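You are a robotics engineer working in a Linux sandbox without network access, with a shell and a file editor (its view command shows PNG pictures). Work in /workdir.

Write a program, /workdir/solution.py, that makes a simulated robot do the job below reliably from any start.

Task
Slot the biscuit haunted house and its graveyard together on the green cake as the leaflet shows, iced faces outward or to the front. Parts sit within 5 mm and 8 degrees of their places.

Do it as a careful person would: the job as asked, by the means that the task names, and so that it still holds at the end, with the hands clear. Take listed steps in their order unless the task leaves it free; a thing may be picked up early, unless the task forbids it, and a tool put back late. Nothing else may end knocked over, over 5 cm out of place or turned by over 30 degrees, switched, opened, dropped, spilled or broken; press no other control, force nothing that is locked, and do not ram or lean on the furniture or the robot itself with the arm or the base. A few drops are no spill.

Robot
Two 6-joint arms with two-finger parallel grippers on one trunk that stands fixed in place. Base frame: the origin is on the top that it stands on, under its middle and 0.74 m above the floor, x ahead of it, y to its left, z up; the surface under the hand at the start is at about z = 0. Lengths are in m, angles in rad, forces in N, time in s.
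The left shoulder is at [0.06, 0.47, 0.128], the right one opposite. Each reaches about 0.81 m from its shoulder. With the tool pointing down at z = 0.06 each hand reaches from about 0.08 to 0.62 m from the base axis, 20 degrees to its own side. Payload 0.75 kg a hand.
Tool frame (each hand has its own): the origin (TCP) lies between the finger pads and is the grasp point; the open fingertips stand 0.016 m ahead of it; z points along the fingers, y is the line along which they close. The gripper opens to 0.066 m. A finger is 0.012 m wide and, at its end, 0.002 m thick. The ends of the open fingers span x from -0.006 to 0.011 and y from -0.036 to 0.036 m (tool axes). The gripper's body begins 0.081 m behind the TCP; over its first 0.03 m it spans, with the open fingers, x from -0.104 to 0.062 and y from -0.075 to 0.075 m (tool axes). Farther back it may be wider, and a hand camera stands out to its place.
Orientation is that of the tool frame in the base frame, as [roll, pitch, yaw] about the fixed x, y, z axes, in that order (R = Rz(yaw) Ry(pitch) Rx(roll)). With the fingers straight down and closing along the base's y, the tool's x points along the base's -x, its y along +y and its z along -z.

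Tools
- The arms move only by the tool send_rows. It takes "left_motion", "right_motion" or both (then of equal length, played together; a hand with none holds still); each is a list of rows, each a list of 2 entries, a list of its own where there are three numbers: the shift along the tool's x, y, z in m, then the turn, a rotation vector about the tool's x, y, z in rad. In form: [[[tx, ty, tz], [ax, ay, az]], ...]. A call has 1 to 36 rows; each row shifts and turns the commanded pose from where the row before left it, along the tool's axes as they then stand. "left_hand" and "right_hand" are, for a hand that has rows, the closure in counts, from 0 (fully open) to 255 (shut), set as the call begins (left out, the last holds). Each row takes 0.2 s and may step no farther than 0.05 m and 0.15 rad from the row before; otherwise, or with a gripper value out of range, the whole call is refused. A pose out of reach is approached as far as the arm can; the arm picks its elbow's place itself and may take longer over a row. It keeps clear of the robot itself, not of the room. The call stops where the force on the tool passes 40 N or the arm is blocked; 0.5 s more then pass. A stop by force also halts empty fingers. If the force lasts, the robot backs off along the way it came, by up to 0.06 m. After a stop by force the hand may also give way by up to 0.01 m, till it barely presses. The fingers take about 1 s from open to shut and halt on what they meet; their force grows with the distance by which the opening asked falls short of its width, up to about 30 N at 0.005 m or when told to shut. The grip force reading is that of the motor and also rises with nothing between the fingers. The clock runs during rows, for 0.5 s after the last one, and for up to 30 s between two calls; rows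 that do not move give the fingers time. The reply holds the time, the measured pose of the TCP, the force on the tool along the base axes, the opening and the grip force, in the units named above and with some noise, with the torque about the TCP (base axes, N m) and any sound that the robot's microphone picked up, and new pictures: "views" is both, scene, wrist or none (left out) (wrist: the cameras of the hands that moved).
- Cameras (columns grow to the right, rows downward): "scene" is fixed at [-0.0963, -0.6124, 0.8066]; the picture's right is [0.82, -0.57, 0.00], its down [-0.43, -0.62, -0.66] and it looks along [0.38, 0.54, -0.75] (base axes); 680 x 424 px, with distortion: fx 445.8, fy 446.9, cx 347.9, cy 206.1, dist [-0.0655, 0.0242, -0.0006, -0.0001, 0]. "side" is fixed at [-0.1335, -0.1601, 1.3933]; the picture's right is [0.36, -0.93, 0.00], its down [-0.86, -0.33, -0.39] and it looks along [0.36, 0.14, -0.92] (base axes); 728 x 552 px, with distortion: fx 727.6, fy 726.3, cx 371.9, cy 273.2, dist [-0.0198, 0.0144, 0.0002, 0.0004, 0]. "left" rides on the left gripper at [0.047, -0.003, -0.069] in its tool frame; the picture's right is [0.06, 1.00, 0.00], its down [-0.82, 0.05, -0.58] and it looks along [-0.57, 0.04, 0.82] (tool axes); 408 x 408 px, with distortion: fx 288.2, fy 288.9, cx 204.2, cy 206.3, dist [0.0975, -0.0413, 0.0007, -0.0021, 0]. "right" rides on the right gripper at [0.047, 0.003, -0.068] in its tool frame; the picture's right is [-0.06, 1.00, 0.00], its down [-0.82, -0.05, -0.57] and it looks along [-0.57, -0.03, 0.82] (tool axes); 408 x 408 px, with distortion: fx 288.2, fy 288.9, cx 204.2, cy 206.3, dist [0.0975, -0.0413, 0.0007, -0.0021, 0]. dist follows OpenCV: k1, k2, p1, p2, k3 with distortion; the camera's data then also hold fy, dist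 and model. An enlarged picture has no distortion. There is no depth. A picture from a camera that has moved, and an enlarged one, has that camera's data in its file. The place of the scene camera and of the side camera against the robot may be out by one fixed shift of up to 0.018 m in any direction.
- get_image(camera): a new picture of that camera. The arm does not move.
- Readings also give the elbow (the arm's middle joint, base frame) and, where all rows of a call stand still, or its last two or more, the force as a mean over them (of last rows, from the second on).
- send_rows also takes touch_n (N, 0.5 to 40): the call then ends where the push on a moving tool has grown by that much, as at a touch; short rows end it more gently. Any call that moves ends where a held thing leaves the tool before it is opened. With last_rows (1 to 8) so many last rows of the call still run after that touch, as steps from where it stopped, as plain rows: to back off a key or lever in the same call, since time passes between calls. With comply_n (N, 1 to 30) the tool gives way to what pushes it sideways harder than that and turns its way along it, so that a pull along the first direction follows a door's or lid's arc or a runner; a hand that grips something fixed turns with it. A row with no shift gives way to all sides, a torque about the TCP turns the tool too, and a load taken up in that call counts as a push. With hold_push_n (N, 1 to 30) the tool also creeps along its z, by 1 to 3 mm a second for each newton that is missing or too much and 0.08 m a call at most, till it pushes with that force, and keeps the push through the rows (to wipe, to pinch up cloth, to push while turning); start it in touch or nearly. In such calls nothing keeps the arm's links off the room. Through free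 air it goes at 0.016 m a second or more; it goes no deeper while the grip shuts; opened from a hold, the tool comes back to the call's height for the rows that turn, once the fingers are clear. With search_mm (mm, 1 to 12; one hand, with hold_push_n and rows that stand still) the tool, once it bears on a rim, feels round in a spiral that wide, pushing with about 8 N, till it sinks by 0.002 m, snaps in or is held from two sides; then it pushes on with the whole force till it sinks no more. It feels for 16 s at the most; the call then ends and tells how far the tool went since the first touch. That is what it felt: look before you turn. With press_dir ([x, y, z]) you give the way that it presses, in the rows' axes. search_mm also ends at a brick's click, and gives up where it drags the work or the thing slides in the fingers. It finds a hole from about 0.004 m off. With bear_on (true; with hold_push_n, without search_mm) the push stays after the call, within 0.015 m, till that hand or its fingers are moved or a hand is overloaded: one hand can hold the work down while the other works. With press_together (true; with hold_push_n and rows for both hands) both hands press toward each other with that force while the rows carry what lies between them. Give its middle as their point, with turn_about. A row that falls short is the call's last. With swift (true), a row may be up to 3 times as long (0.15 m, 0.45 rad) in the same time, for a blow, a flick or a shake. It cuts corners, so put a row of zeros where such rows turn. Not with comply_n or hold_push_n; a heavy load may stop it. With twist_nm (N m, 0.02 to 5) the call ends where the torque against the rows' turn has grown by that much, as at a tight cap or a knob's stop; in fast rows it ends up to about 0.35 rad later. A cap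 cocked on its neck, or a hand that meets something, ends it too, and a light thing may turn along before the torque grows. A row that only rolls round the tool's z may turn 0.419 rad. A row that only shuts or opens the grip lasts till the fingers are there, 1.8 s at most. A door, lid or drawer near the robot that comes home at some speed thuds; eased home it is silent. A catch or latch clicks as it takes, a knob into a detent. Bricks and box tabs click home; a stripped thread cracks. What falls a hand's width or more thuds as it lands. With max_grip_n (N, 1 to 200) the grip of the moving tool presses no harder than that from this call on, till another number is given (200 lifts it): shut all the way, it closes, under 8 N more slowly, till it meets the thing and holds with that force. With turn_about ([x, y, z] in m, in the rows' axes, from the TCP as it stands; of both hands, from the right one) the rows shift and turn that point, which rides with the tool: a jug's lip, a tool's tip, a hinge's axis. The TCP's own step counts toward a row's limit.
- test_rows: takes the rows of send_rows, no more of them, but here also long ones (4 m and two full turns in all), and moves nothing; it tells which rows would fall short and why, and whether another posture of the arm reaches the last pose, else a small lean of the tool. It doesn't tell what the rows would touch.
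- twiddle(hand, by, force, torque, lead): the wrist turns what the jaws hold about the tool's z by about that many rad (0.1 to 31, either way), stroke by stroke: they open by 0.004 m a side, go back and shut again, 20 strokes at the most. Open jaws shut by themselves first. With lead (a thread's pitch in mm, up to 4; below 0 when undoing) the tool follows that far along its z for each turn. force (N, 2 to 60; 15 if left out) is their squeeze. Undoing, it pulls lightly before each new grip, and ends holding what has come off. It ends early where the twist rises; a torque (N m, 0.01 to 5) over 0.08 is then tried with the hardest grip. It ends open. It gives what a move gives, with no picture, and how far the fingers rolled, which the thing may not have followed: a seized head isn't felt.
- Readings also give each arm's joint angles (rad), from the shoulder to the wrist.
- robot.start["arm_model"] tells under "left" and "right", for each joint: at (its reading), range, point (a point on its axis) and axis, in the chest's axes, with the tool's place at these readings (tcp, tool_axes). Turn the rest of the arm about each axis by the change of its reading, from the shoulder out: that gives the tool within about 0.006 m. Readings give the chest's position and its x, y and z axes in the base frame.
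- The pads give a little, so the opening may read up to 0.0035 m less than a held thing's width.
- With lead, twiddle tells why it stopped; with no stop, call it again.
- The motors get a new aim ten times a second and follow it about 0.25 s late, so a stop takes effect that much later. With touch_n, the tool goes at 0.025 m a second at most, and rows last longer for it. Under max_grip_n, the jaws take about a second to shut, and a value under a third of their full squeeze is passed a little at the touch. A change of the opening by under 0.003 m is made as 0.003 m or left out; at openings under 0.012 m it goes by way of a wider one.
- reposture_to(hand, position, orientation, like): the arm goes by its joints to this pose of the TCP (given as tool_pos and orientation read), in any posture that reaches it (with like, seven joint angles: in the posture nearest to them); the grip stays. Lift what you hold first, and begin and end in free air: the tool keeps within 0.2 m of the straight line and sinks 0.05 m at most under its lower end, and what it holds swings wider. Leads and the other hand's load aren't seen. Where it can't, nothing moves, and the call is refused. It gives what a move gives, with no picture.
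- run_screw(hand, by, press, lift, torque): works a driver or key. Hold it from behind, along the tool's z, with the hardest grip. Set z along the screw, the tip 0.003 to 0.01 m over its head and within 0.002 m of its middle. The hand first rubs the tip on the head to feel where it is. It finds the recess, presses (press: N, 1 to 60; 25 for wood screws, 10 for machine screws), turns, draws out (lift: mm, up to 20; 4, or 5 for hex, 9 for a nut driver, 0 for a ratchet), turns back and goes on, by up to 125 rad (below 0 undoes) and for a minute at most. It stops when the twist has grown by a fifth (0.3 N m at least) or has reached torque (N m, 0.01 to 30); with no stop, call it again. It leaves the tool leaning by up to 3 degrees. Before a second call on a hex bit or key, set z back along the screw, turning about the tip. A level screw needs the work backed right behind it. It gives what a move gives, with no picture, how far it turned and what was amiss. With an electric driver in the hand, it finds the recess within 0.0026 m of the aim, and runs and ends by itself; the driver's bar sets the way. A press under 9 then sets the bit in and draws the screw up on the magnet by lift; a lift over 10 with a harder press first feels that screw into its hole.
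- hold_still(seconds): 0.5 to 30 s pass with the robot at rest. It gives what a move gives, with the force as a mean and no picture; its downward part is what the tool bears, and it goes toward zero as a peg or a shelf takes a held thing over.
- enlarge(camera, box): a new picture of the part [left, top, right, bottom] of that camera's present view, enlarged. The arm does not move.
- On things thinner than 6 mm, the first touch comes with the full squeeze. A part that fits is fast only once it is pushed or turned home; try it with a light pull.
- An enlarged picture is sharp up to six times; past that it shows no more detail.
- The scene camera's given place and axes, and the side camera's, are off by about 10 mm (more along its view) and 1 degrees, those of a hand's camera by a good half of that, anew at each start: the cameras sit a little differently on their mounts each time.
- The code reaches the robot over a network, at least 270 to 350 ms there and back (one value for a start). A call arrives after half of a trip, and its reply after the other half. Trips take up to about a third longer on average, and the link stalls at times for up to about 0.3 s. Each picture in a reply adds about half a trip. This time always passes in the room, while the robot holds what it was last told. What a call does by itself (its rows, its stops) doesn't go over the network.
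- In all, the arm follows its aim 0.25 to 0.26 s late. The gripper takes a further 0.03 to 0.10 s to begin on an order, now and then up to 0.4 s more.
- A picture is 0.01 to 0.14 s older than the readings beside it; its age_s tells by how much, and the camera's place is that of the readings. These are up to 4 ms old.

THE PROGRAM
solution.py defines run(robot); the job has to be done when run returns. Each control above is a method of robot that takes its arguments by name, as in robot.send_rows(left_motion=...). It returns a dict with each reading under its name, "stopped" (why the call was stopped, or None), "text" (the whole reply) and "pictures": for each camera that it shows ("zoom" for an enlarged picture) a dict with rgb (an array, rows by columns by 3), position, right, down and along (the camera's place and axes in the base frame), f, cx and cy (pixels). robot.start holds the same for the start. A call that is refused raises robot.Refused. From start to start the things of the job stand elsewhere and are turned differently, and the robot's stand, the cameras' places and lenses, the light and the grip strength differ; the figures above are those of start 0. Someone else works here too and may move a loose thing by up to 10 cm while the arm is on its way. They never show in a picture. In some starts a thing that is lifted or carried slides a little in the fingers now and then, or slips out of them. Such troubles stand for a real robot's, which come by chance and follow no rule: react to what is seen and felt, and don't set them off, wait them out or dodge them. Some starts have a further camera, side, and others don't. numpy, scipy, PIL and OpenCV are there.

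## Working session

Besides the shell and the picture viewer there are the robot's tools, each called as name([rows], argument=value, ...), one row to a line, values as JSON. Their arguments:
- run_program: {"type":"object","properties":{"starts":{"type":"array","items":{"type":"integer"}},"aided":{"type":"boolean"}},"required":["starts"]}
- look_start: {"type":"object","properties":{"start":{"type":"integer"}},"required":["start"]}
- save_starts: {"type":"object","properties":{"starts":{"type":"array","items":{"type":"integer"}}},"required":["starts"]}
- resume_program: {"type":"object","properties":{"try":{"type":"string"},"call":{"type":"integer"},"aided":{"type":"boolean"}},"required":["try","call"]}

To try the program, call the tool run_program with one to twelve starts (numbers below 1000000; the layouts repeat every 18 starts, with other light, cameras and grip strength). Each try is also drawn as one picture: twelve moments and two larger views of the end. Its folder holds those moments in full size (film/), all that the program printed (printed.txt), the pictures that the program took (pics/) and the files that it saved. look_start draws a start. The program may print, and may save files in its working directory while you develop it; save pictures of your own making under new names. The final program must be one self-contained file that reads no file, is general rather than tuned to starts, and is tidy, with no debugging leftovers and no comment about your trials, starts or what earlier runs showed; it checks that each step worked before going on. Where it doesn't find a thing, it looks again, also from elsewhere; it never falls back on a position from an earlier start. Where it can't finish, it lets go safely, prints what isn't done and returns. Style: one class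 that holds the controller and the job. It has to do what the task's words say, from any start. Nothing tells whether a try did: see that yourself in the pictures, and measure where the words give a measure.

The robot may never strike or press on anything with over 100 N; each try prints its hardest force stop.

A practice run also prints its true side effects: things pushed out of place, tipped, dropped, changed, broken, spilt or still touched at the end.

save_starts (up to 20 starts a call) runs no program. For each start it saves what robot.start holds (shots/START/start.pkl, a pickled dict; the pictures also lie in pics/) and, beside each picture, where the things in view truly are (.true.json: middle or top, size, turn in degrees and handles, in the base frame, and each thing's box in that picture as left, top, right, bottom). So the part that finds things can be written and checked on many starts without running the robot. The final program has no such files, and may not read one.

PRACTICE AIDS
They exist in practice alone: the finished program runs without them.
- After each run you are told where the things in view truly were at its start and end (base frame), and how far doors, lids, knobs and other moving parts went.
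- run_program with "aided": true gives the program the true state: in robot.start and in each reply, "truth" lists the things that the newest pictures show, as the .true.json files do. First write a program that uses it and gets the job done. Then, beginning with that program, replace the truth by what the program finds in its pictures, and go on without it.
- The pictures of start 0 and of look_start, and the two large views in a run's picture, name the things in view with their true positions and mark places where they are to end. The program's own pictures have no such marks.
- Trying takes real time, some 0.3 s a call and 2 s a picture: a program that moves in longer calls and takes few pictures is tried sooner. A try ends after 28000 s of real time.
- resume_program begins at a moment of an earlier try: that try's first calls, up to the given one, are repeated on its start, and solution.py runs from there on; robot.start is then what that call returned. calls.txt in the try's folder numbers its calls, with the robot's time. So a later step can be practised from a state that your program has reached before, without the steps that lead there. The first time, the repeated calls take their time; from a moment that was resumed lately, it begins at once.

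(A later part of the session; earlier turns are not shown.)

View /tmp/side0.png

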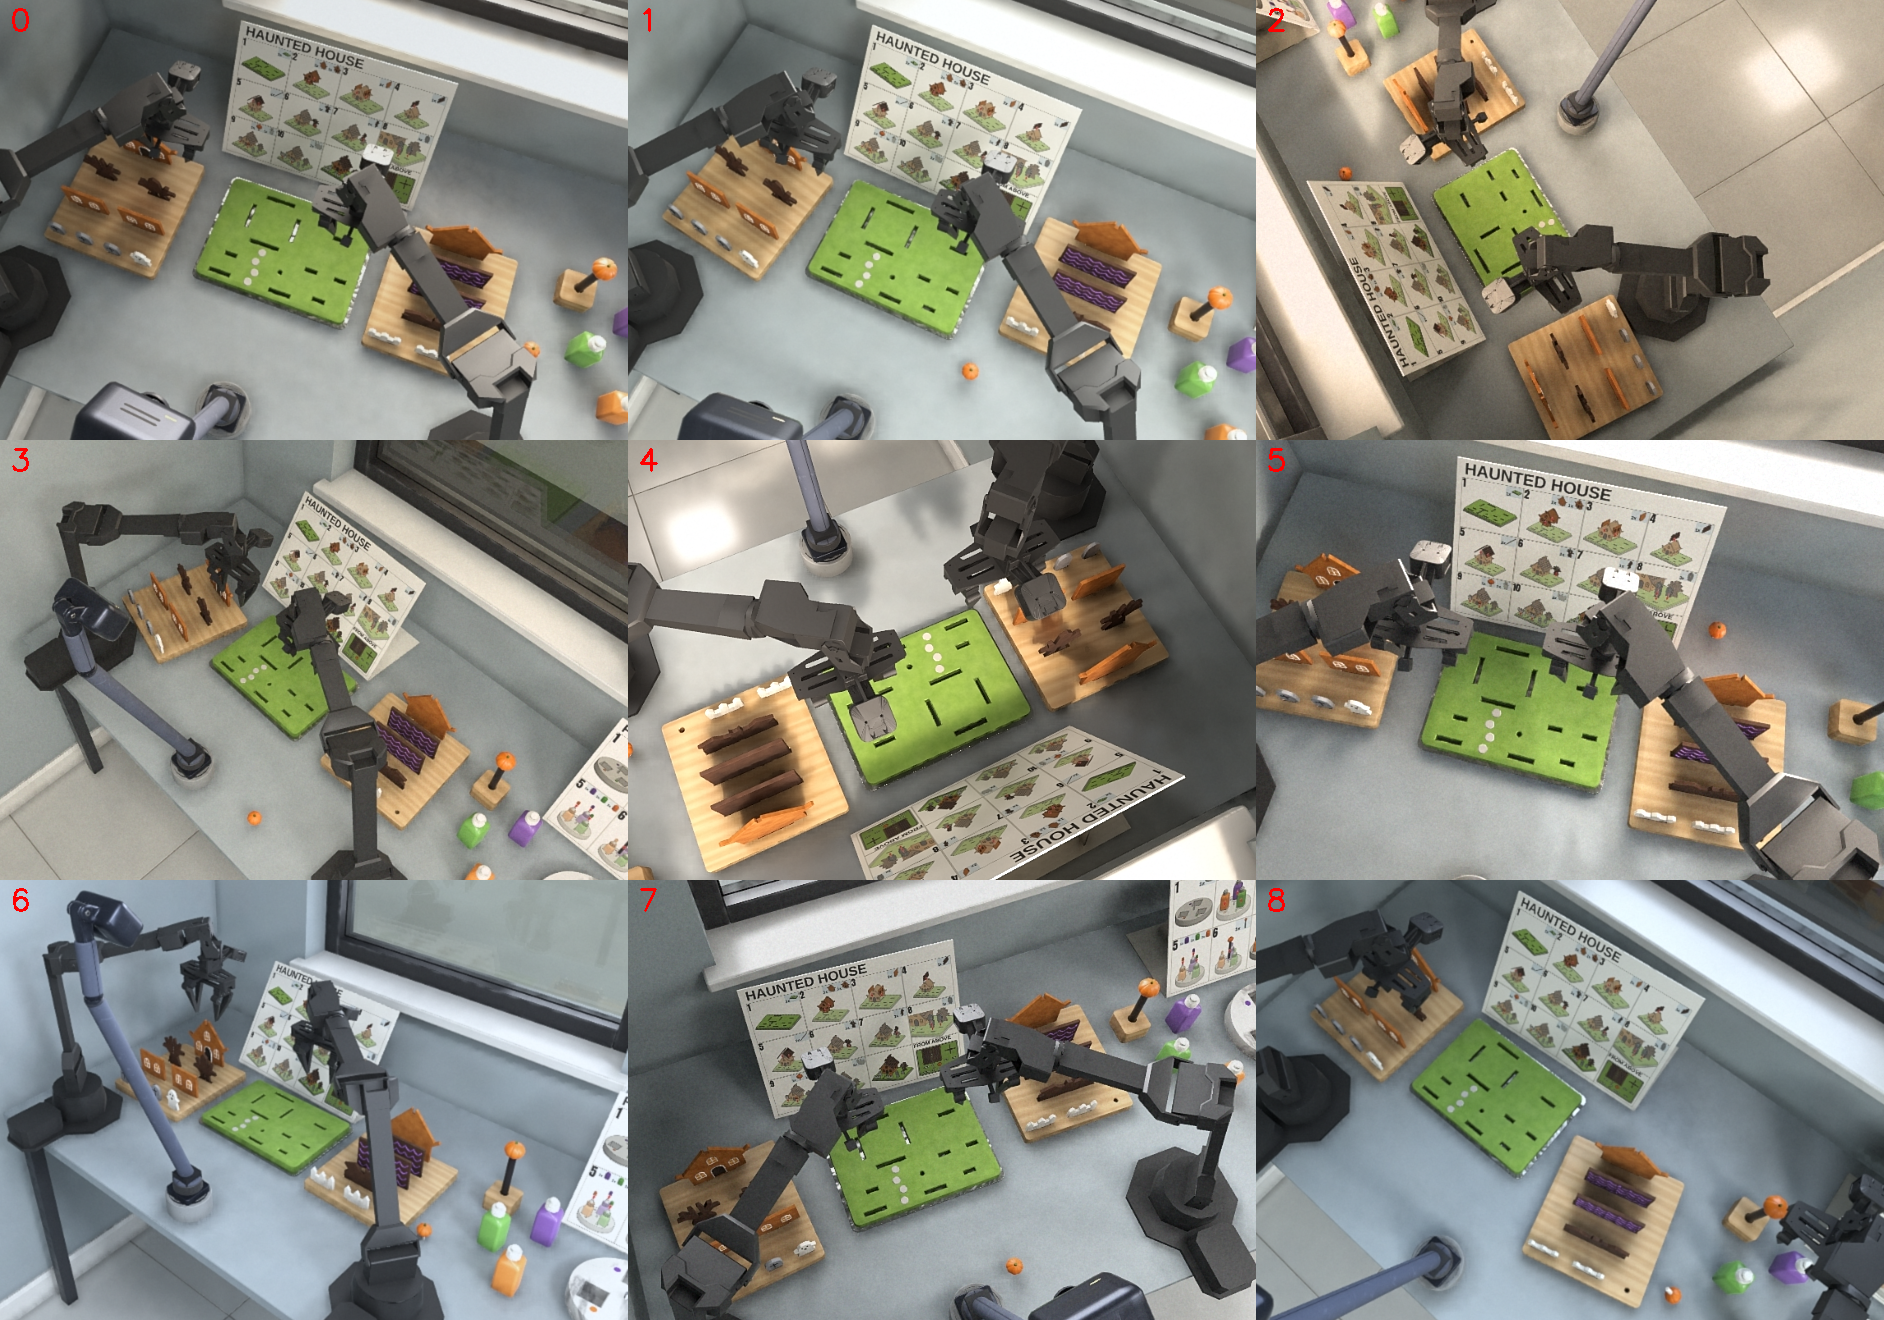

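View /tmp/side1.png

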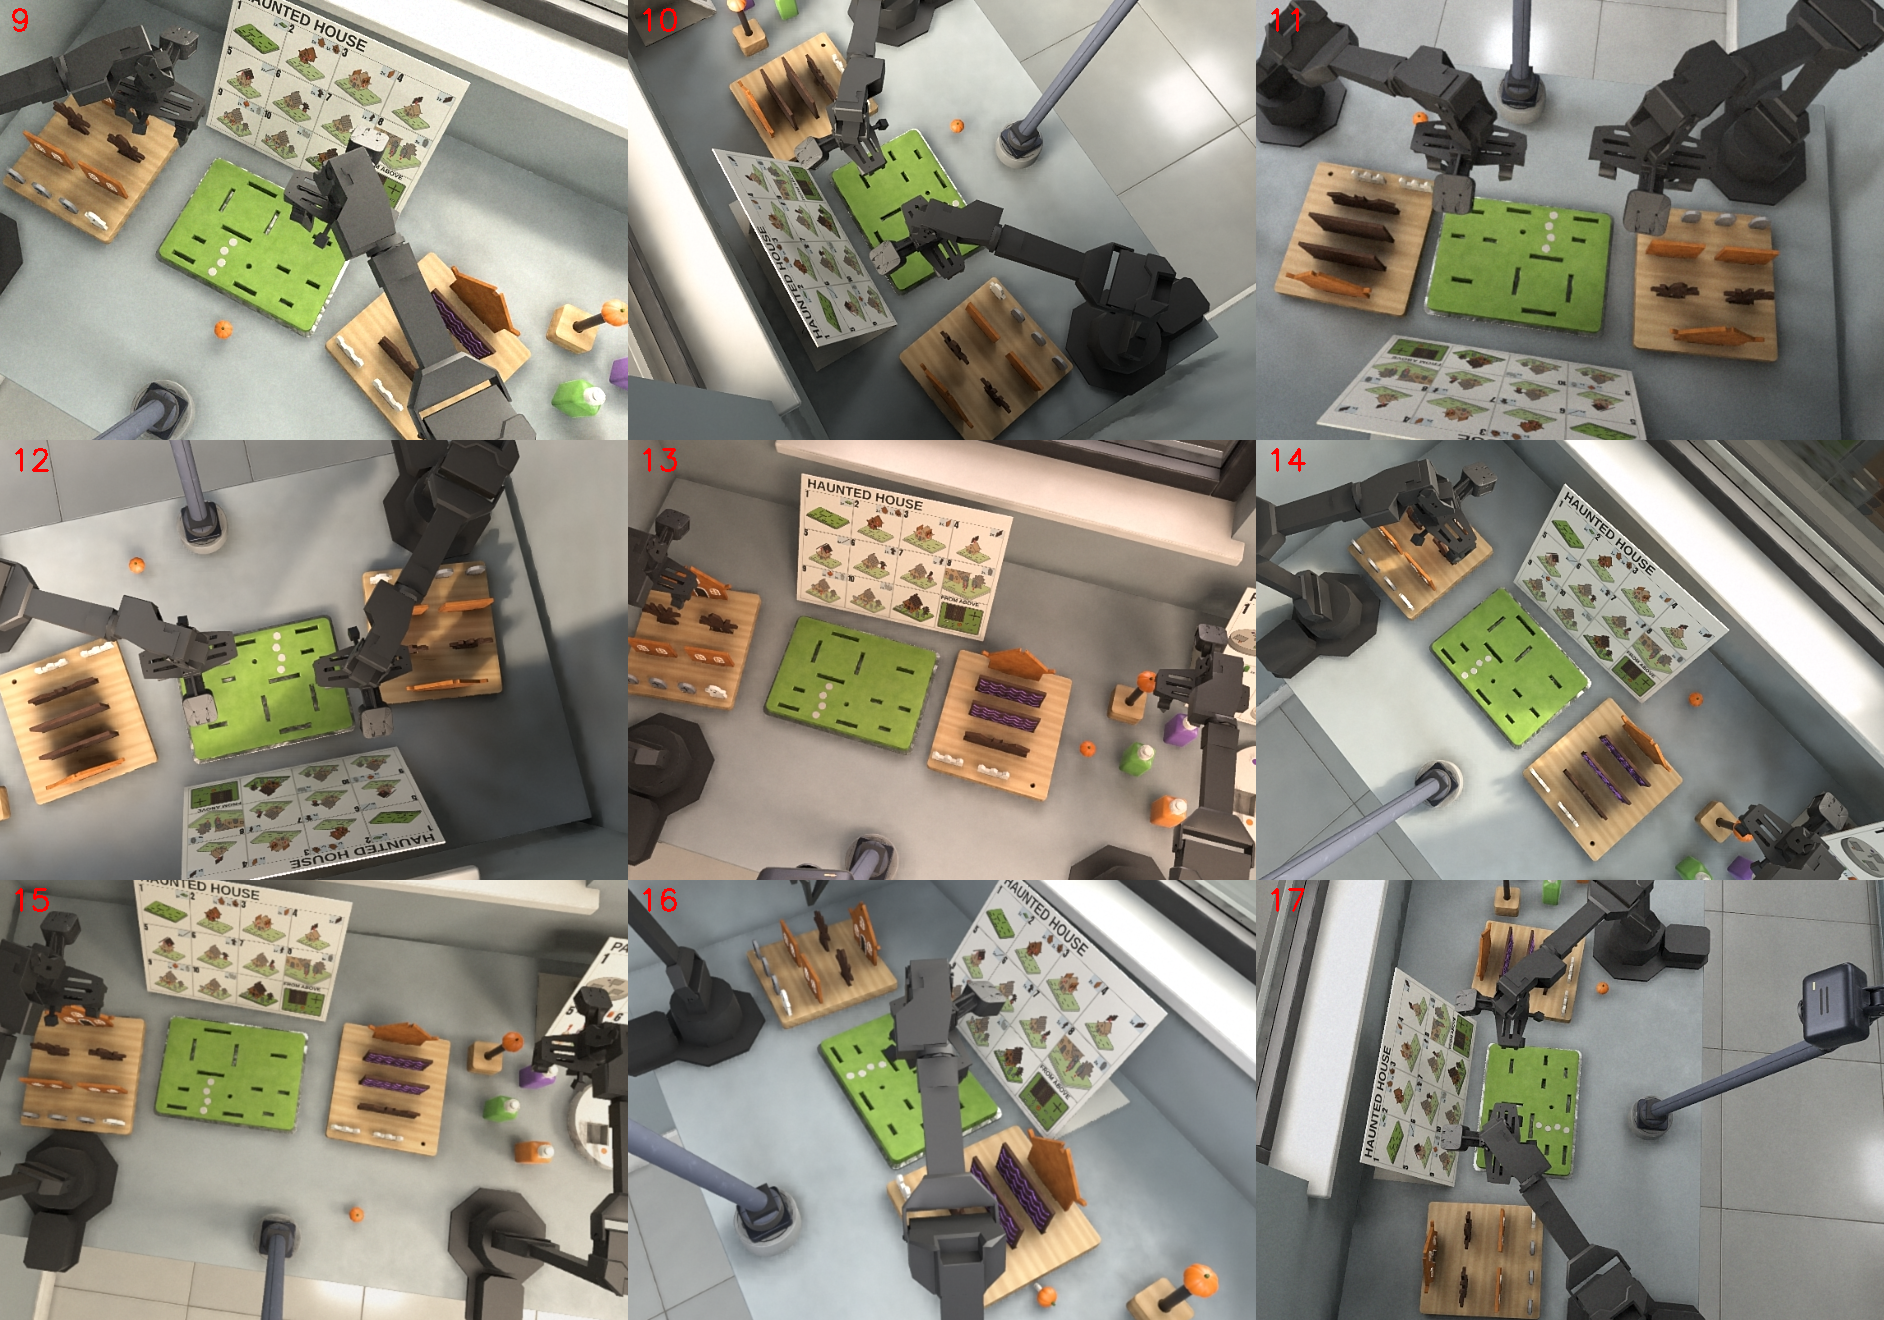

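```bash
cd /workdir; cat > solution.py <<'E'
import numpy as np, cv2, pickle
def run(robot):
    print(robot.start.get('truth'))
    print([a for a in dir(robot) if not a.startswith('_')])
    x0,y0=268,88
    boxes=[[265,88,385,178],[370,105,490,195],[262,150,382,240],[360,175,480,265],[262,115,382,205],[365,140,485,230],
      [230,225,420,380],[90,170,240,340],[390,260,560,430]]
    for i,b in enumerate(boxes):
        r=robot.enlarge(camera='side',box=b)
        z=r['pictures']['zoom']
        print(i,{k:(v if k!='rgb' else v.shape) for k,v in z.items()}, r['text'][:300])
        cv2.imwrite(f'z{i}.png',z['rgb'][...,::-1])
E
```

```text
(no output)
```

run_program(starts=[13], aided=true)

```text
start 13: the program ran to its end; ended at 5 s after 9 calls; force stops 0; side effects: none; picture: runs/003_start13/film.png
truly, at the start (base frame, m): gingerbread house front middle [0.435, 0.523, 0.078], turned -83.0 degrees; gingerbread side wall middle [0.278, 0.566, 0.047], turned -83.0 degrees; gingerbread side wall middle [0.294, 0.443, 0.047], turned -83.0 degrees; split tree biscuit middle [0.353, 0.573, 0.057], turned -83.0 degrees; pointed tree biscuit middle [0.368, 0.454, 0.055], turned -83.0 degrees; ghost biscuit middle [0.228, 0.405, 0.041], turned -83.0 degrees; gravestone biscuit middle [0.205, 0.591, 0.035], turned -83.0 degrees; gravestone biscuit middle [0.212, 0.53, 0.035], turned -83.0 degrees; gravestone biscuit middle [0.22, 0.468, 0.035], turned -83.0 degrees; plain gingerbread gable middle [0.45, -0.17, 0.078], turned -90.0 degrees; bat biscuit middle [0.285, -0.17, 0.041], turned -90.0 degrees; roof biscuit middle [0.34, -0.17, 0.053], turned -90.0 degrees; roof biscuit middle [0.395, -0.17, 0.053], turned -90.0 degrees; sugar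 pumpkin middle [0.332, -0.349, 0.023], turned -36.0 degrees; fence biscuit middle [0.23, -0.085, 0.032], turned -90.0 degrees; fence biscuit middle [0.23, -0.178, 0.032], turned -90.0 degrees
truly, at the end (base frame, m): gingerbread house front middle [0.435, 0.523, 0.078], turned -83.0 degrees; gingerbread side wall middle [0.278, 0.566, 0.047], turned -83.0 degrees; gingerbread side wall middle [0.294, 0.443, 0.047], turned -83.0 degrees; split tree biscuit middle [0.353, 0.573, 0.057], turned -83.0 degrees; pointed tree biscuit middle [0.368, 0.454, 0.055], turned -83.0 degrees; ghost biscuit middle [0.228, 0.405, 0.041], turned -83.0 degrees; gravestone biscuit middle [0.205, 0.591, 0.035], turned -83.0 degrees; gravestone biscuit middle [0.212, 0.53, 0.035], turned -83.0 degrees; gravestone biscuit middle [0.22, 0.468, 0.035], turned -83.0 degrees; plain gingerbread gable middle [0.45, -0.17, 0.078], turned -90.0 degrees; bat biscuit middle [0.285, -0.17, 0.041], turned -90.0 degrees; roof biscuit middle [0.34, -0.17, 0.053], turned -90.0 degrees; roof biscuit middle [0.395, -0.17, 0.053], turned -90.0 degrees; sugar pumpkin middle [0.332, -0.349, 0.023], turned -36.0 degrees; fence biscuit middle [0.23, -0.085, 0.032], turned -90.0 degrees; fence biscuit middle [0.23, -0.178, 0.032], turned -90.0 degrees
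mes; it has an f, cx and cy of its own
1 {'position': array([-0.1261, -0.0891,  1.4385]), 'right': array([ 0.2783, -0.9605,  0.    ]), 'down': array([-0.8887, -0.2575, -0.3793]), 'along': array([ 0.3644,  0.1056, -0.9253]), 'f': 4389.8, 'cx': 11.4, 'cy': 1022.9, 'age_s': 0.069, 'rgb': (549, 728, 3)} 6.06 times; it has an f, cx and cy of its own
2 {'position': array([-0.1261, -0.0891,  1.4385]), 'right': array([ 0.2783, -0.9605,  0.    ]), 'down': array([-0.8887, -0.2575, -0.3793]), 'along': array([ 0.3644,  0.1056, -0.9253]), 'f': 4389.8, 'cx': 666.5, 'cy': 749.5, 'age_s': 0.068, 'rgb': (549, 728, 3)} 6.06 times; it has an f, cx and cy of its own
3 {'position': array([-0.1261, -0.0891,  1.4385]), 'right': array([ 0.2783, -0.9605,  0.    ]), 'down': array([-0.8887, -0.2575, -0.3793]), 'along': array([ 0.3644,  0.1056, -0.9253]), 'f': 4392.8, 'cx': 72.3, 'cy': 597.8, 'age_s': 0.043, 'rgb': (549, 728, 3)} 6.06 times; it has an f, cx and cy of its own
4 {'position': array([-0.1261, -0.0891,  1.4385]), 'right': array([ 0.2783, -0.9605,  0.    ]), 'down': array([-0.8887, -0.2575, -0.3793]), 'along': array([ 0.3644,  0.1056, -0.9253]), 'f': 4386.8, 'cx': 666.6, 'cy': 961.9, 'age_s': 0.049, 'rgb': (549, 728, 3)} 6.05 times; it has an f, cx and cy of its own
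5 {'position': array([-0.1261, -0.0891,  1.4385]), 'right': array([ 0.2783, -0.9605,  0.    ]), 'down': array([-0.8887, -0.2575, -0.3793]), 'along': array([ 0.3644,  0.1056, -0.9253]), 'f': 4392.8, 'cx': 41.8, 'cy': 810.5, 'age_s': 0.071, 'rgb': (549, 728, 3)} 6.06 times; it has an f, cx and cy of its own
6 {'position': array([-0.1261, -0.0891,  1.4385]), 'right': array([ 0.2783, -0.9605,  0.    ]), 'down': array([-0.8887, -0.2575, -0.3793]), 'along': array([ 0.3644,  0.1056, -0.9253]), 'f': 2560.5, 'cx': 529.9, 'cy': 170.7, 'age_s': 0.046, 'rgb': (549, 728, 3)} 3.53 times; it has an f, cx and cy of its own
7 {'position': array([-0.1261, -0.0891,  1.4385]), 'right': array([ 0.2783, -0.9605,  0.    ]), 'down': array([-0.8887, -0.2575, -0.3793]), 'along': array([ 0.3644,  0.1056, -0.9253]), 'f': 2329.6, 'cx': 1030.8, 'cy': 333.2, 'age_s': 0.069, 'rgb': (549, 728, 3)} 3.21 times; it has an f, cx and cy of its own
8 {'position': array([-0.1261, -0.0891,  1.4385]), 'right': array([ 0.2783, -0.9605,  0.    ]), 'down': array([-0.8887, -0.2575, -0.3793]), 'along': array([ 0.3644,  0.1056, -0.9253]), 'f': 2333.0, 'cx': 31.5, 'cy': 42.6, 'age_s': 0.101, 'rgb': (549, 728, 3)} 3.22 times; it has an f, cx and cy of its own
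```

```bash
cd /workdir; ls -R runs/003_start13; head -c 1500 runs/003_start13/printed.txt; cat runs/003_start13/calls.txt; cd runs/003_start13; python3 -c "
import cv2,numpy as np,glob
f=lambda i: cv2.imread(glob.glob(f'**/z{i}.png',recursive=True)[0])
cv2.imwrite('/tmp/a.png',np.vstack([np.hstack([f(0),f(1)]),np.hstack([f(2),f(3)])]))
cv2.imwrite('/tmp/b.png',np.vstack([np.hstack([f(6),f(7)]),np.hstack([f(8),f(5)])]))
"
```

```text
runs/003_start13:
calls.txt
film
film.png
pics
printed.txt
solution.py
z0.png
z1.png
z2.png
z3.png
z4.png
z5.png
z6.png
z7.png
z8.png

runs/003_start13/film:
00_0s.png
01_0s.png
02_0s.png
03_0s.png
04_0s.png
05_0s.png
06_5s.png
07_5s.png
08_5s.png
09_5s.png
10_5s.png
11_5s.png

runs/003_start13/pics:
000_left.json
000_left.png
000_right.json
000_right.png
000_scene.json
000_scene.png
000_side.json
000_side.png
001_zoom.json
001_zoom.png
002_zoom.json
002_zoom.png
003_zoom.json
003_zoom.png
004_zoom.json
004_zoom.png
005_zoom.json
005_zoom.png
006_zoom.json
006_zoom.png
007_zoom.json
007_zoom.png
008_zoom.json
008_zoom.png
009_zoom.json
009_zoom.png
[{'name': 'gingerbread house front', 'centre': [0.435, 0.523, 0.078], 'size': [0.153, 0.007, 0.145], 'yaw': -83.0, 'tilt': 0, 'foot_top_z': [0.006, 0.151]}, {'name': 'gingerbread side wall', 'centre': [0.278, 0.566, 0.047], 'size': [0.091, 0.007, 0.082], 'yaw': -83.0, 'tilt': 0, 'foot_top_z': [0.006, 0.088]}, {'name': 'gingerbread side wall', 'centre': [0.294, 0.443, 0.047], 'size': [0.091, 0.007, 0.082], 'yaw': -83.0, 'tilt': 0, 'foot_top_z': [0.006, 0.088]}, {'name': 'split tree biscuit', 'centre': [0.353, 0.573, 0.057], 'size': [0.084, 0.007, 0.102], 'yaw': -83.0, 'tilt': 0, 'foot_top_z': [0.006, 0.108]}, {'name': 'pointed tree biscuit', 'centre': [0.368, 0.454, 0.055], 'size': [0.084, 0.007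, 0.098], 'yaw': -83.0, 'tilt': 0, 'foot_top_z': [0.006, 0.104]}, {'name': 'ghost biscuit', 'centre': [0.228, 0.405, 0.041], 'size': [0.044, 0.007, 0.07], 'yaw': -83.0, 'tilt': 0, 'foot_top_z': [0.006, 0.076]}, {'name': 'gravestone biscuit', 'centre': [0.205, 0.591, 0.035], 'size': [0.032, 0.007, 0.058], 'yaw': -83.0, 'tilt': 0, 'foot_top_z': [0.006, 0.064]}, {'name': 'gravestone biscuit', 'centre': [0.212, 0.53, 0.035], 'size': [0.032, 0.007, 0.058], 'yaw': -83.0, 'tilt': 0, 'foot_top_z': [0.006, 0.064]}, {'name': 'gravestone biscuit', 'centre': [0.22, 0.468, 0.035], 'size': [0.032, 0.007, 0.058], 'yaw': -83.0, 'tilt': 0, 'foot_top_z': [0.006, 0.064]}, {'name': 'plain gingerbread gable', 'centre': [0.45, -0.17, 0.078], 'size': [0.153, 0.007, 0.145], 'yaw': -90.0, 'tilt': 0, 'foot_top_z1 0.2 s enlarge
2 0.7 s enlarge
3 1.3 s enlarge
4 1.8 s enlarge
5 2.3 s enlarge
6 2.8 s enlarge
7 3.3 s enlarge
8 3.8 s enlarge
9 4.3 s enlarge
```

View /tmp/a.png

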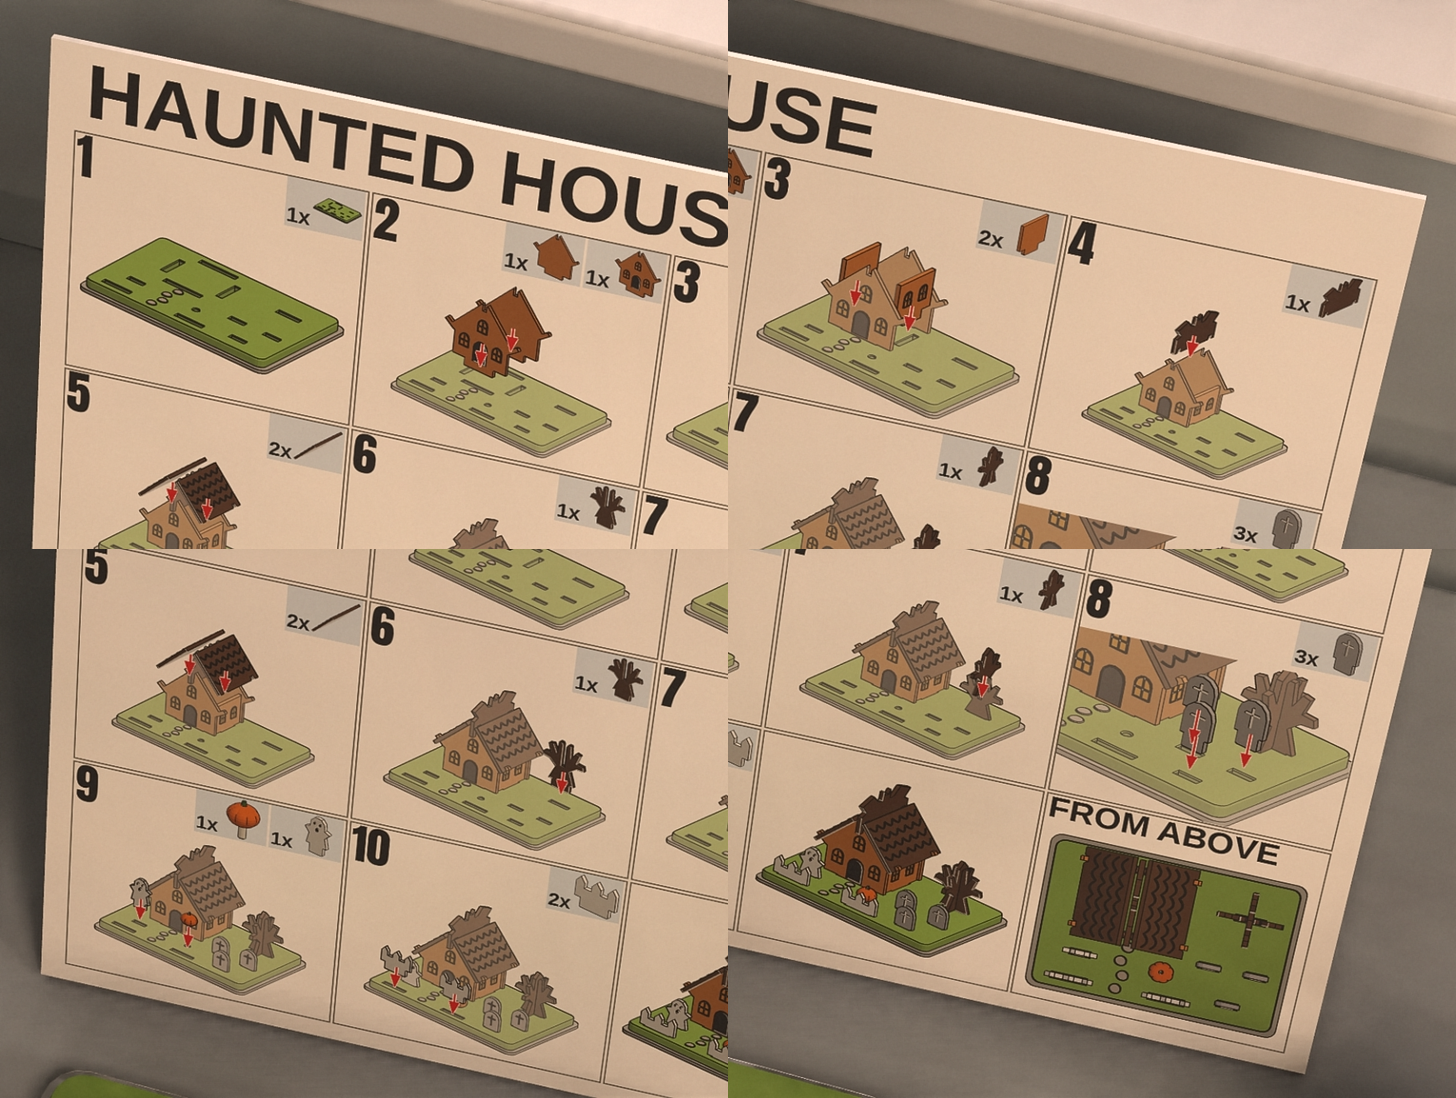

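View /tmp/b.png

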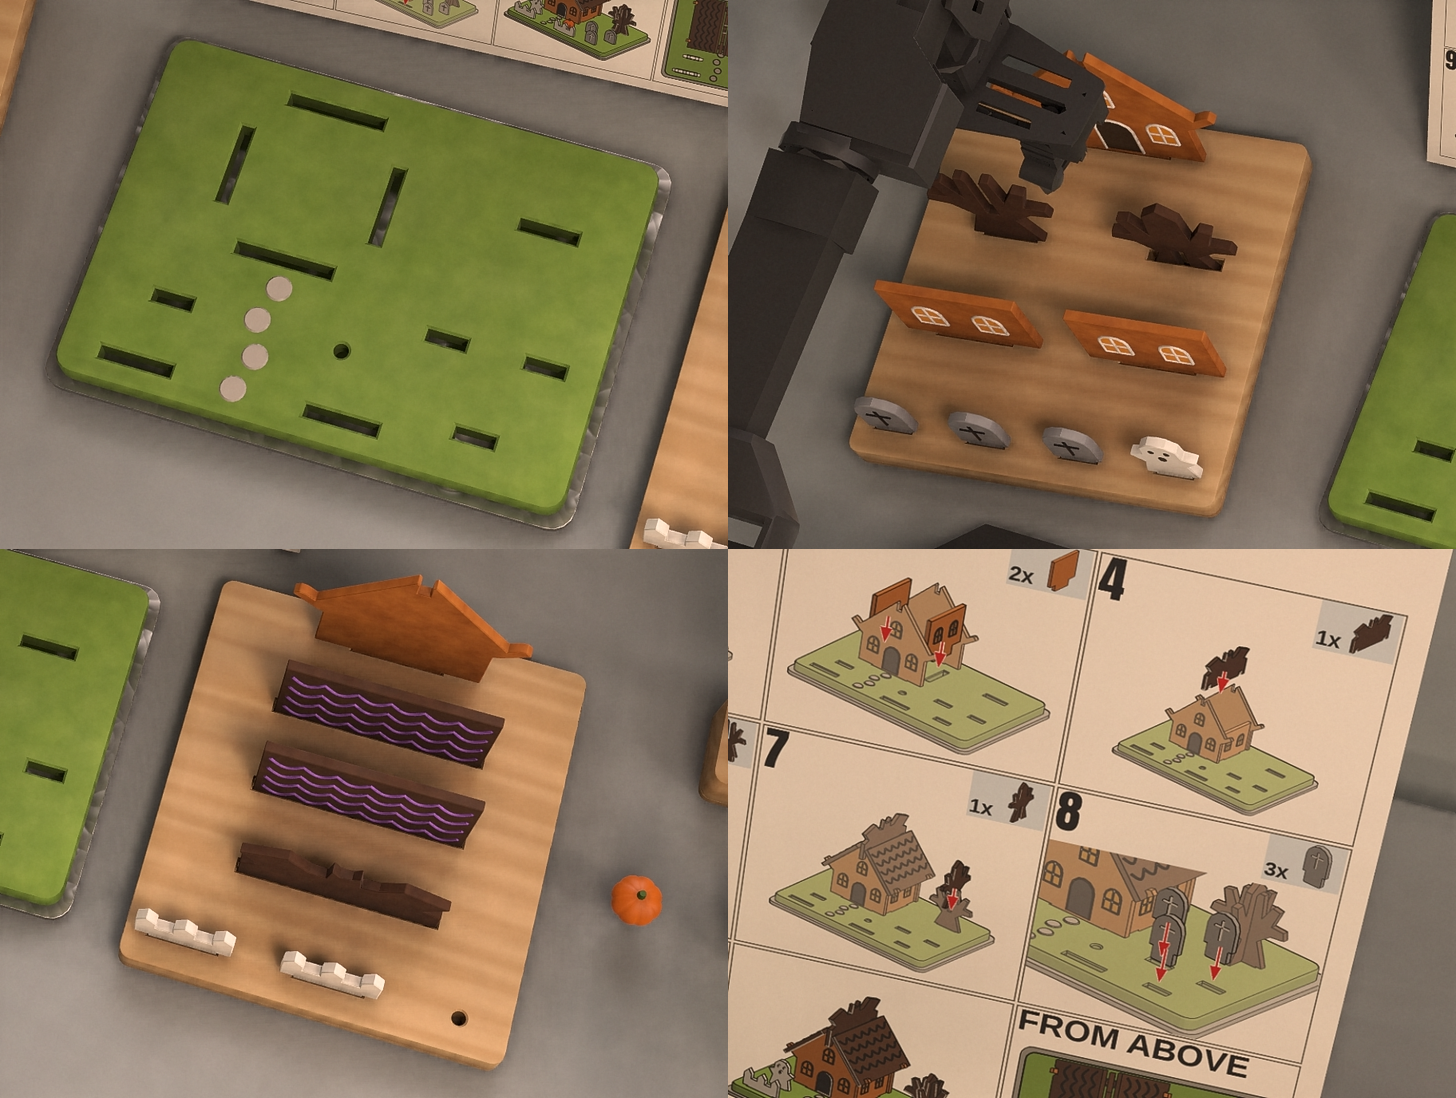

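View /workdir/runs/003_start13/film.png

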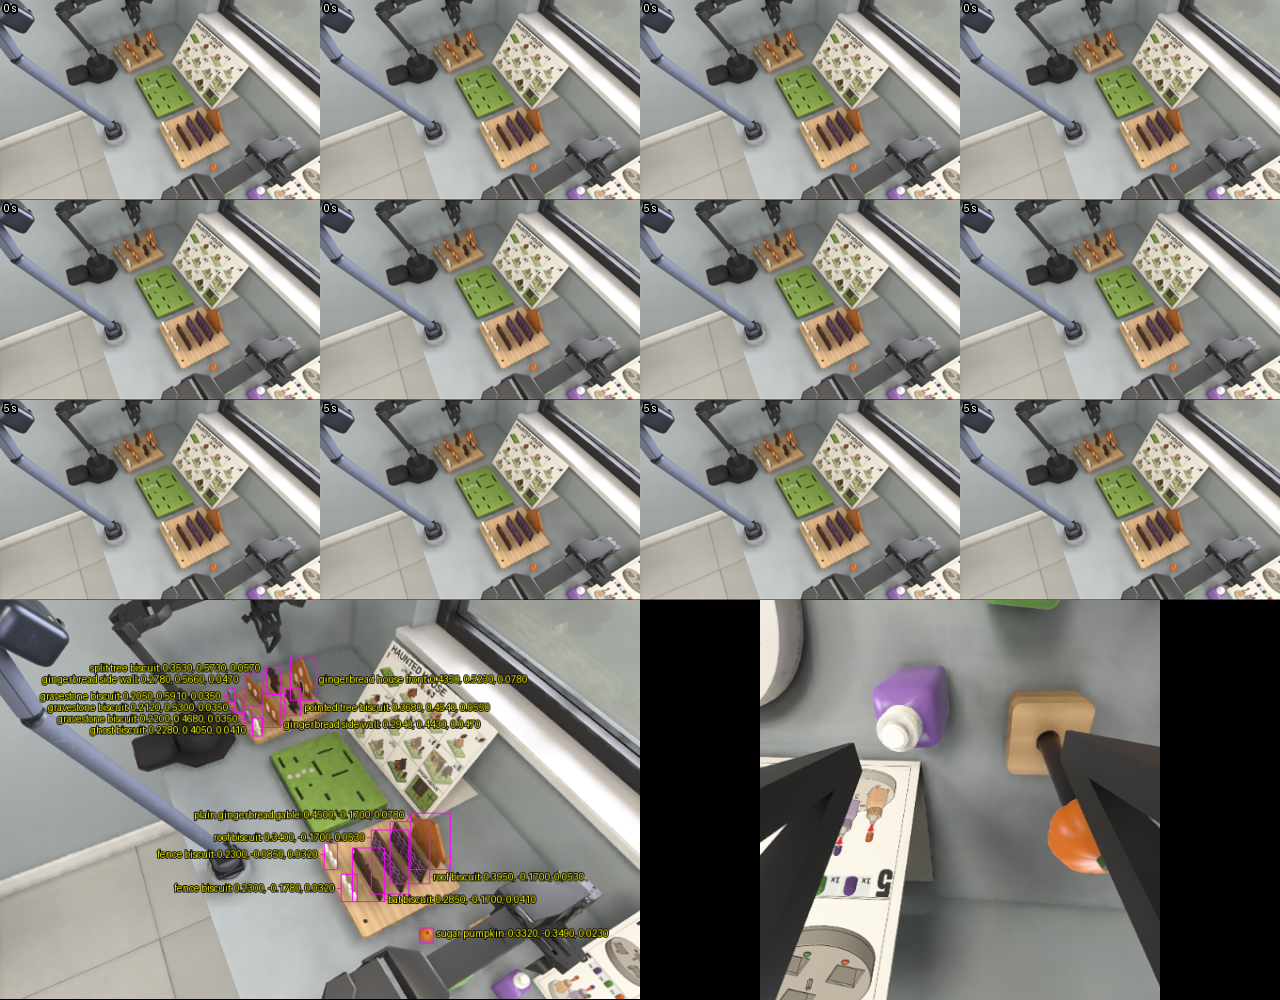

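```bash
mkdir -p /workdir/dev; cd /workdir
cat > dev/mlib.py <<'E'
import numpy as np, cv2, pickle, time
from scipy.spatial.transform import Rotation as Rot
def pose(p,R):
    T=np.eye(4);T[:3,:3]=R;T[:3,3]=p;return T
def rv(v): return Rot.from_rotvec(v).as_matrix()
def lg(R): return Rot.from_matrix(R).as_rotvec()
def inv(T): return pose(-T[:3,:3].T@T[:3,3],T[:3,:3].T)
DOWN=np.diag([-1.,1,-1])
def tool(p,yaw=0,pitch=0,roll=0):
    return pose(p,rv([0,0,np.radians(yaw)])@DOWN@rv([0,np.radians(pitch),0])@rv([np.radians(roll),0,0]))
class M:
    def __init__(s,robot):
        s.r=robot;s.last=dict(robot.start);s.log=[];s.cmd={}
        for h in('left','right'):
            s.cmd[h]=pose(s.read(h)[:3,3]+[0,0,.004],DOWN)
    def read(s,h): return pose(s.last[h+'_tool_pos'],Rot.from_euler('xyz',s.last[h+'_orientation']).as_matrix())
    def keep(s,r,tag=''):
        s.last.update(r); s.log.append(dict(r,tag=tag,cmd={h:s.cmd[h].copy() for h in s.cmd},state={k:v for k,v in s.last.items() if k!='pictures'}))
        if r.get('stopped'): print('STOP',tag,r['stopped'])
        return r
    def rows(s,h,T,step=.03,turn=.12):
        A=s.cmd[h];w=lg(A[:3,:3].T@T[:3,:3]);d=T[:3,3]-A[:3,3]
        n=max(1,int(np.ceil(max(np.linalg.norm(d)/step,np.linalg.norm(w)/turn))))
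        out=[];R=A[:3,:3]
        for i in range(n):
            out.append([(R.T@d/n).tolist(),(w/n).tolist()]);R=R@rv(w/n)
        s.cmd[h]=T.copy();return out
    def go(s,h,T,tag='',still=2,step=.03,**k):
        rows=s.rows(h,T,step)+[[[0,0,0],[0,0,0]]]*still
        while rows:
            a,rows=rows[:36],rows[36:]
            r=s.keep(s.r.send_rows(**{h+'_motion':a},**k),tag)
        return r
    def err(s,h):
        A=s.read(h);C=s.cmd[h]
        return np.round((A[:3,3]-C[:3,3])*1e3,1),np.round(np.degrees(lg(A[:3,:3]@C[:3,:3].T)),2)
    def pic(s,c,tag=''): return s.keep(s.r.get_image(camera=c),tag)
    def zoom(s,c,b,tag=''): return s.keep(s.r.enlarge(camera=c,box=[int(x) for x in b]),tag+'@'+c)
    def save(s): pickle.dump((dict(s.r.start),s.log),open('log.pkl','wb'))
E
cp dev/mlib.py solution.py; cat >> solution.py <<'E'
def run(robot):
    m=M(robot);h='left'
    t0=time.time()
    for i in range(3):
        r=m.go(h,m.cmd[h]);print('still',m.err(h),r['time'],time.time()-t0)
    print(r['text'])
    T=m.cmd[h].copy();T[2,3]=.3;m.go(h,T);print(m.err(h))
    T=tool([.3,.2,.25]);m.go(h,T);print(m.err(h))
    for i in range(3):
        r=m.go(h,m.cmd[h]);print('still',m.err(h),r['time'],time.time()-t0)
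    for ax in range(3):
        for d in [1]*6+[-1]*6:
            T[ax,3]+=d*.001;r=m.go(h,T,still=1);print(ax,d,np.round(np.array(r[h+'_tool_pos'])*1e3,1),m.err(h),r[h+'_force'],r[h+'_joint angles'])
    print(time.time()-t0)
    for h,y in (('left',.16),('right',.1)):
      for p,yaw,pit in [([.3,y,.25],0,35),([.25,y,.2],0,10),([.33,y+.05,.22],-90,10),([.33,y-.08,.22],90,10),([.3,y,.15],0,20),([.3,y,.15],45,20),([.3,y,.15],-45,20)]:
        r=m.go(h,tool(p,yaw,pit),views='wrist');print(h,p,yaw,pit,m.err(h),r[h+'_force'],r[h+'_joint angles'],time.time()-t0)
      r=m.zoom(h,[104,104,304,304]);print(r['text'],r['pictures']['zoom']['rgb'].shape,list(r))
      r=m.pic(h);print(r['text'],list(r))
      m.go(h,tool([.3,y,.28]));m.go(h,tool([.3,.45 if h=='left' else -.2,.28]))
    m.save()
E
```

```text
(no output)
```

run_program(starts=[13], aided=true)

```text
start 13: the program ran to its end; ended at 128 s after 66 calls; force stops 0; side effects: none; picture: runs/004_start13/film.png
truly, at the start (base frame, m): gingerbread house front middle [0.435, 0.523, 0.078], turned -83.0 degrees; gingerbread side wall middle [0.278, 0.566, 0.047], turned -83.0 degrees; gingerbread side wall middle [0.294, 0.443, 0.047], turned -83.0 degrees; split tree biscuit middle [0.353, 0.573, 0.057], turned -83.0 degrees; pointed tree biscuit middle [0.368, 0.454, 0.055], turned -83.0 degrees; ghost biscuit middle [0.228, 0.405, 0.041], turned -83.0 degrees; gravestone biscuit middle [0.205, 0.591, 0.035], turned -83.0 degrees; gravestone biscuit middle [0.212, 0.53, 0.035], turned -83.0 degrees; gravestone biscuit middle [0.22, 0.468, 0.035], turned -83.0 degrees; plain gingerbread gable middle [0.45, -0.17, 0.078], turned -90.0 degrees; bat biscuit middle [0.285, -0.17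, 0.041], turned -90.0 degrees; roof biscuit middle [0.34, -0.17, 0.053], turned -90.0 degrees; roof biscuit middle [0.395, -0.17, 0.053], turned -90.0 degrees; sugar pumpkin middle [0.332, -0.349, 0.023], turned -36.0 degrees; fence biscuit middle [0.23, -0.085, 0.032], turned -90.0 degrees; fence biscuit middle [0.23, -0.178, 0.032], turned -90.0 degrees
truly, at the end (base frame, m): gingerbread house front middle [0.435, 0.523, 0.078], turned -83.0 degrees; gingerbread side wall middle [0.278, 0.566, 0.047], turned -83.0 degrees; gingerbread side wall middle [0.294, 0.443, 0.047], turned -83.0 degrees; split tree biscuit middle [0.353, 0.573, 0.057], turned -83.0 degrees; pointed tree biscuit middle [0.368, 0.454, 0.055], turned -83.0 degrees; ghost biscuit middle [0.228, 0.405, 0.041], turned -83.0 degrees; gravestone biscuit middle [0.205, 0.591, 0.035], turned -83.0 degrees; gravestone biscuit middle [0.212, 0.53, 0.035], turned -83.0 degrees; gravestone biscuit middle [0.22, 0.468, 0.035], turned -83.0 degrees; plain gingerbread gable middle [0.45, -0.17, 0.078], turned -90.0 degrees; bat biscuit middle [0.285, -0.17, 0.041], turned -90.0 degrees; roof biscuit middle [0.34, -0.17, 0.053], turned -90.0 degrees; roof biscuit middle [0.395, -0.17, 0.053], turned -90.0 degrees; sugar pumpkin middle [0.332, -0.349, 0.023], turned -36.0 degrees; fence biscuit middle [0.23, -0.085, 0.032], turned -90.0 degrees; fence biscuit middle [0.23, -0.178, 0.032], turned -90.0 degrees
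([1.29, 0.99, 0.26])) [-2.9, 2.1, -2.7] [0.831, 0.152, 0.0, 1.45, -0.12, 1.698, -0.742] 42.95983123779297
left [0.33, 0.08, 0.22] 90 10 (array([ 0.8,  3. , -7. ]), array([ 0.72,  0.37, -0.19])) [-7.3, 10.2, -3.8] [0.916, 0.307, 0.0, 1.216, 0.105, 1.492, 2.482] 47.562944412231445
left [0.3, 0.16, 0.15] 0 20 (array([ 1.3, -0.5, -5.8]), array([ 0.35,  0.11, -0.04])) [4.5, -5.5, 3.9] [0.789, 0.305, 0.0, 1.484, 0.243, 1.611, 0.766] 50.49810719490051
left [0.3, 0.16, 0.15] 45 20 (array([  1.7,   0. , -15.8]), array([ 1.67,  1.43, -0.38])) [11.1, -11.0, 1.0] [0.737, 0.18, 0.0, 1.696, 0.354, 1.339, 1.426] 52.75647830963135
left [0.3, 0.16, 0.15] -45 20 (array([ 0.7,  2.7, -6.1]), array([ 0.76, -0.04,  0.41])) [-7.1, 8.2, -1.9] [0.892, 0.374, 0.0, 1.381, 0.031, 1.745, 0.113] 56.10744619369507
2.06 times; it has an f, cx and cy of its own (408, 408, 3) ['stopped', 'text', '2.06 times; it has an f, cx and cy of its own', 'truth', 'pictures']
taken ['stopped', 'text', 'taken', 'truth', 'pictures']
right [0.3, 0.1, 0.25] 0 35 (array([  31.3, -179.5,  -19.1]), array([ -0.59, -10.82,  -0.3 ])) [-17.6, -19.1, -9.9] [0.836, 0.735, 0.0, 0.487, 0.375, 2.182, 1.021] 64.42900967597961
right [0.25, 0.1, 0.2] 0 10 (array([  42.3, -176.7,  -40. ]), array([ -1.87, -10.  ,   0.07])) [10.5, 17.7, 3.8] [1.044, 0.368, 0.0, 1.293, -0.016, 1.51, 1.047] 66.33809804916382
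right [0.33, 0.15000000000000002, 0.22] -90 10 (array([  33.8, -179.6,  -14. ]), array([ -0.59, -10.67,   0.21])) [-8.2, -12.4, -5.0] [0.991, 0.471, 0.0, 0.995, -0.063, 1.436, 2.543] 69.3619794845581
right [0.33, 0.020000000000000004, 0.22] 90 10 (array([  37.7, -176.1,  -23.9]), array([-1.81, -9.79, -0.31])) [11.7, 16.2, 5.0] [0.913, 0.312, 0.0, 1.281, -0.26, 1.611, -0.641] 74.29974102973938
right [0.3, 0.1, 0.15] 0 20 (array([  48.9, -177.8,  -13.5]), array([  0.  , -11.18,   0.38])) [2.5, 4.1, 6.0] [0.887, 0.546, 0.0, 1.089, 0.119, 1.606, 0.878] 77.53661131858826
right [0.3, 0.1, 0.15] 45 20 (array([  49.7, -180.1,  -17.5]), array([ -0.49, -10.96,  -0.66])) [-13.2, -20.8, -6.8] [0.969, 0.674, 0.0, 0.897, -0.093, 1.815, 0.208] 79.89608788490295
right [0.3, 0.1, 0.15] -45 20 (array([  50.6, -178.2,  -28.7]), array([-1.52, -9.9 ,  0.57])) [12.0, 13.7, 4.7] [0.85, 0.4, 0.0, 1.391, 0.213, 1.244, 1.548] 84.50478553771973
2.06 times; it has an f, cx and cy of its own (408, 408, 3) ['stopped', 'text', '2.06 times; it has an f, cx and cy of its own', 'truth', 'pictures']
taken ['stopped', 'text', 'taken', 'truth', 'pictures']
```

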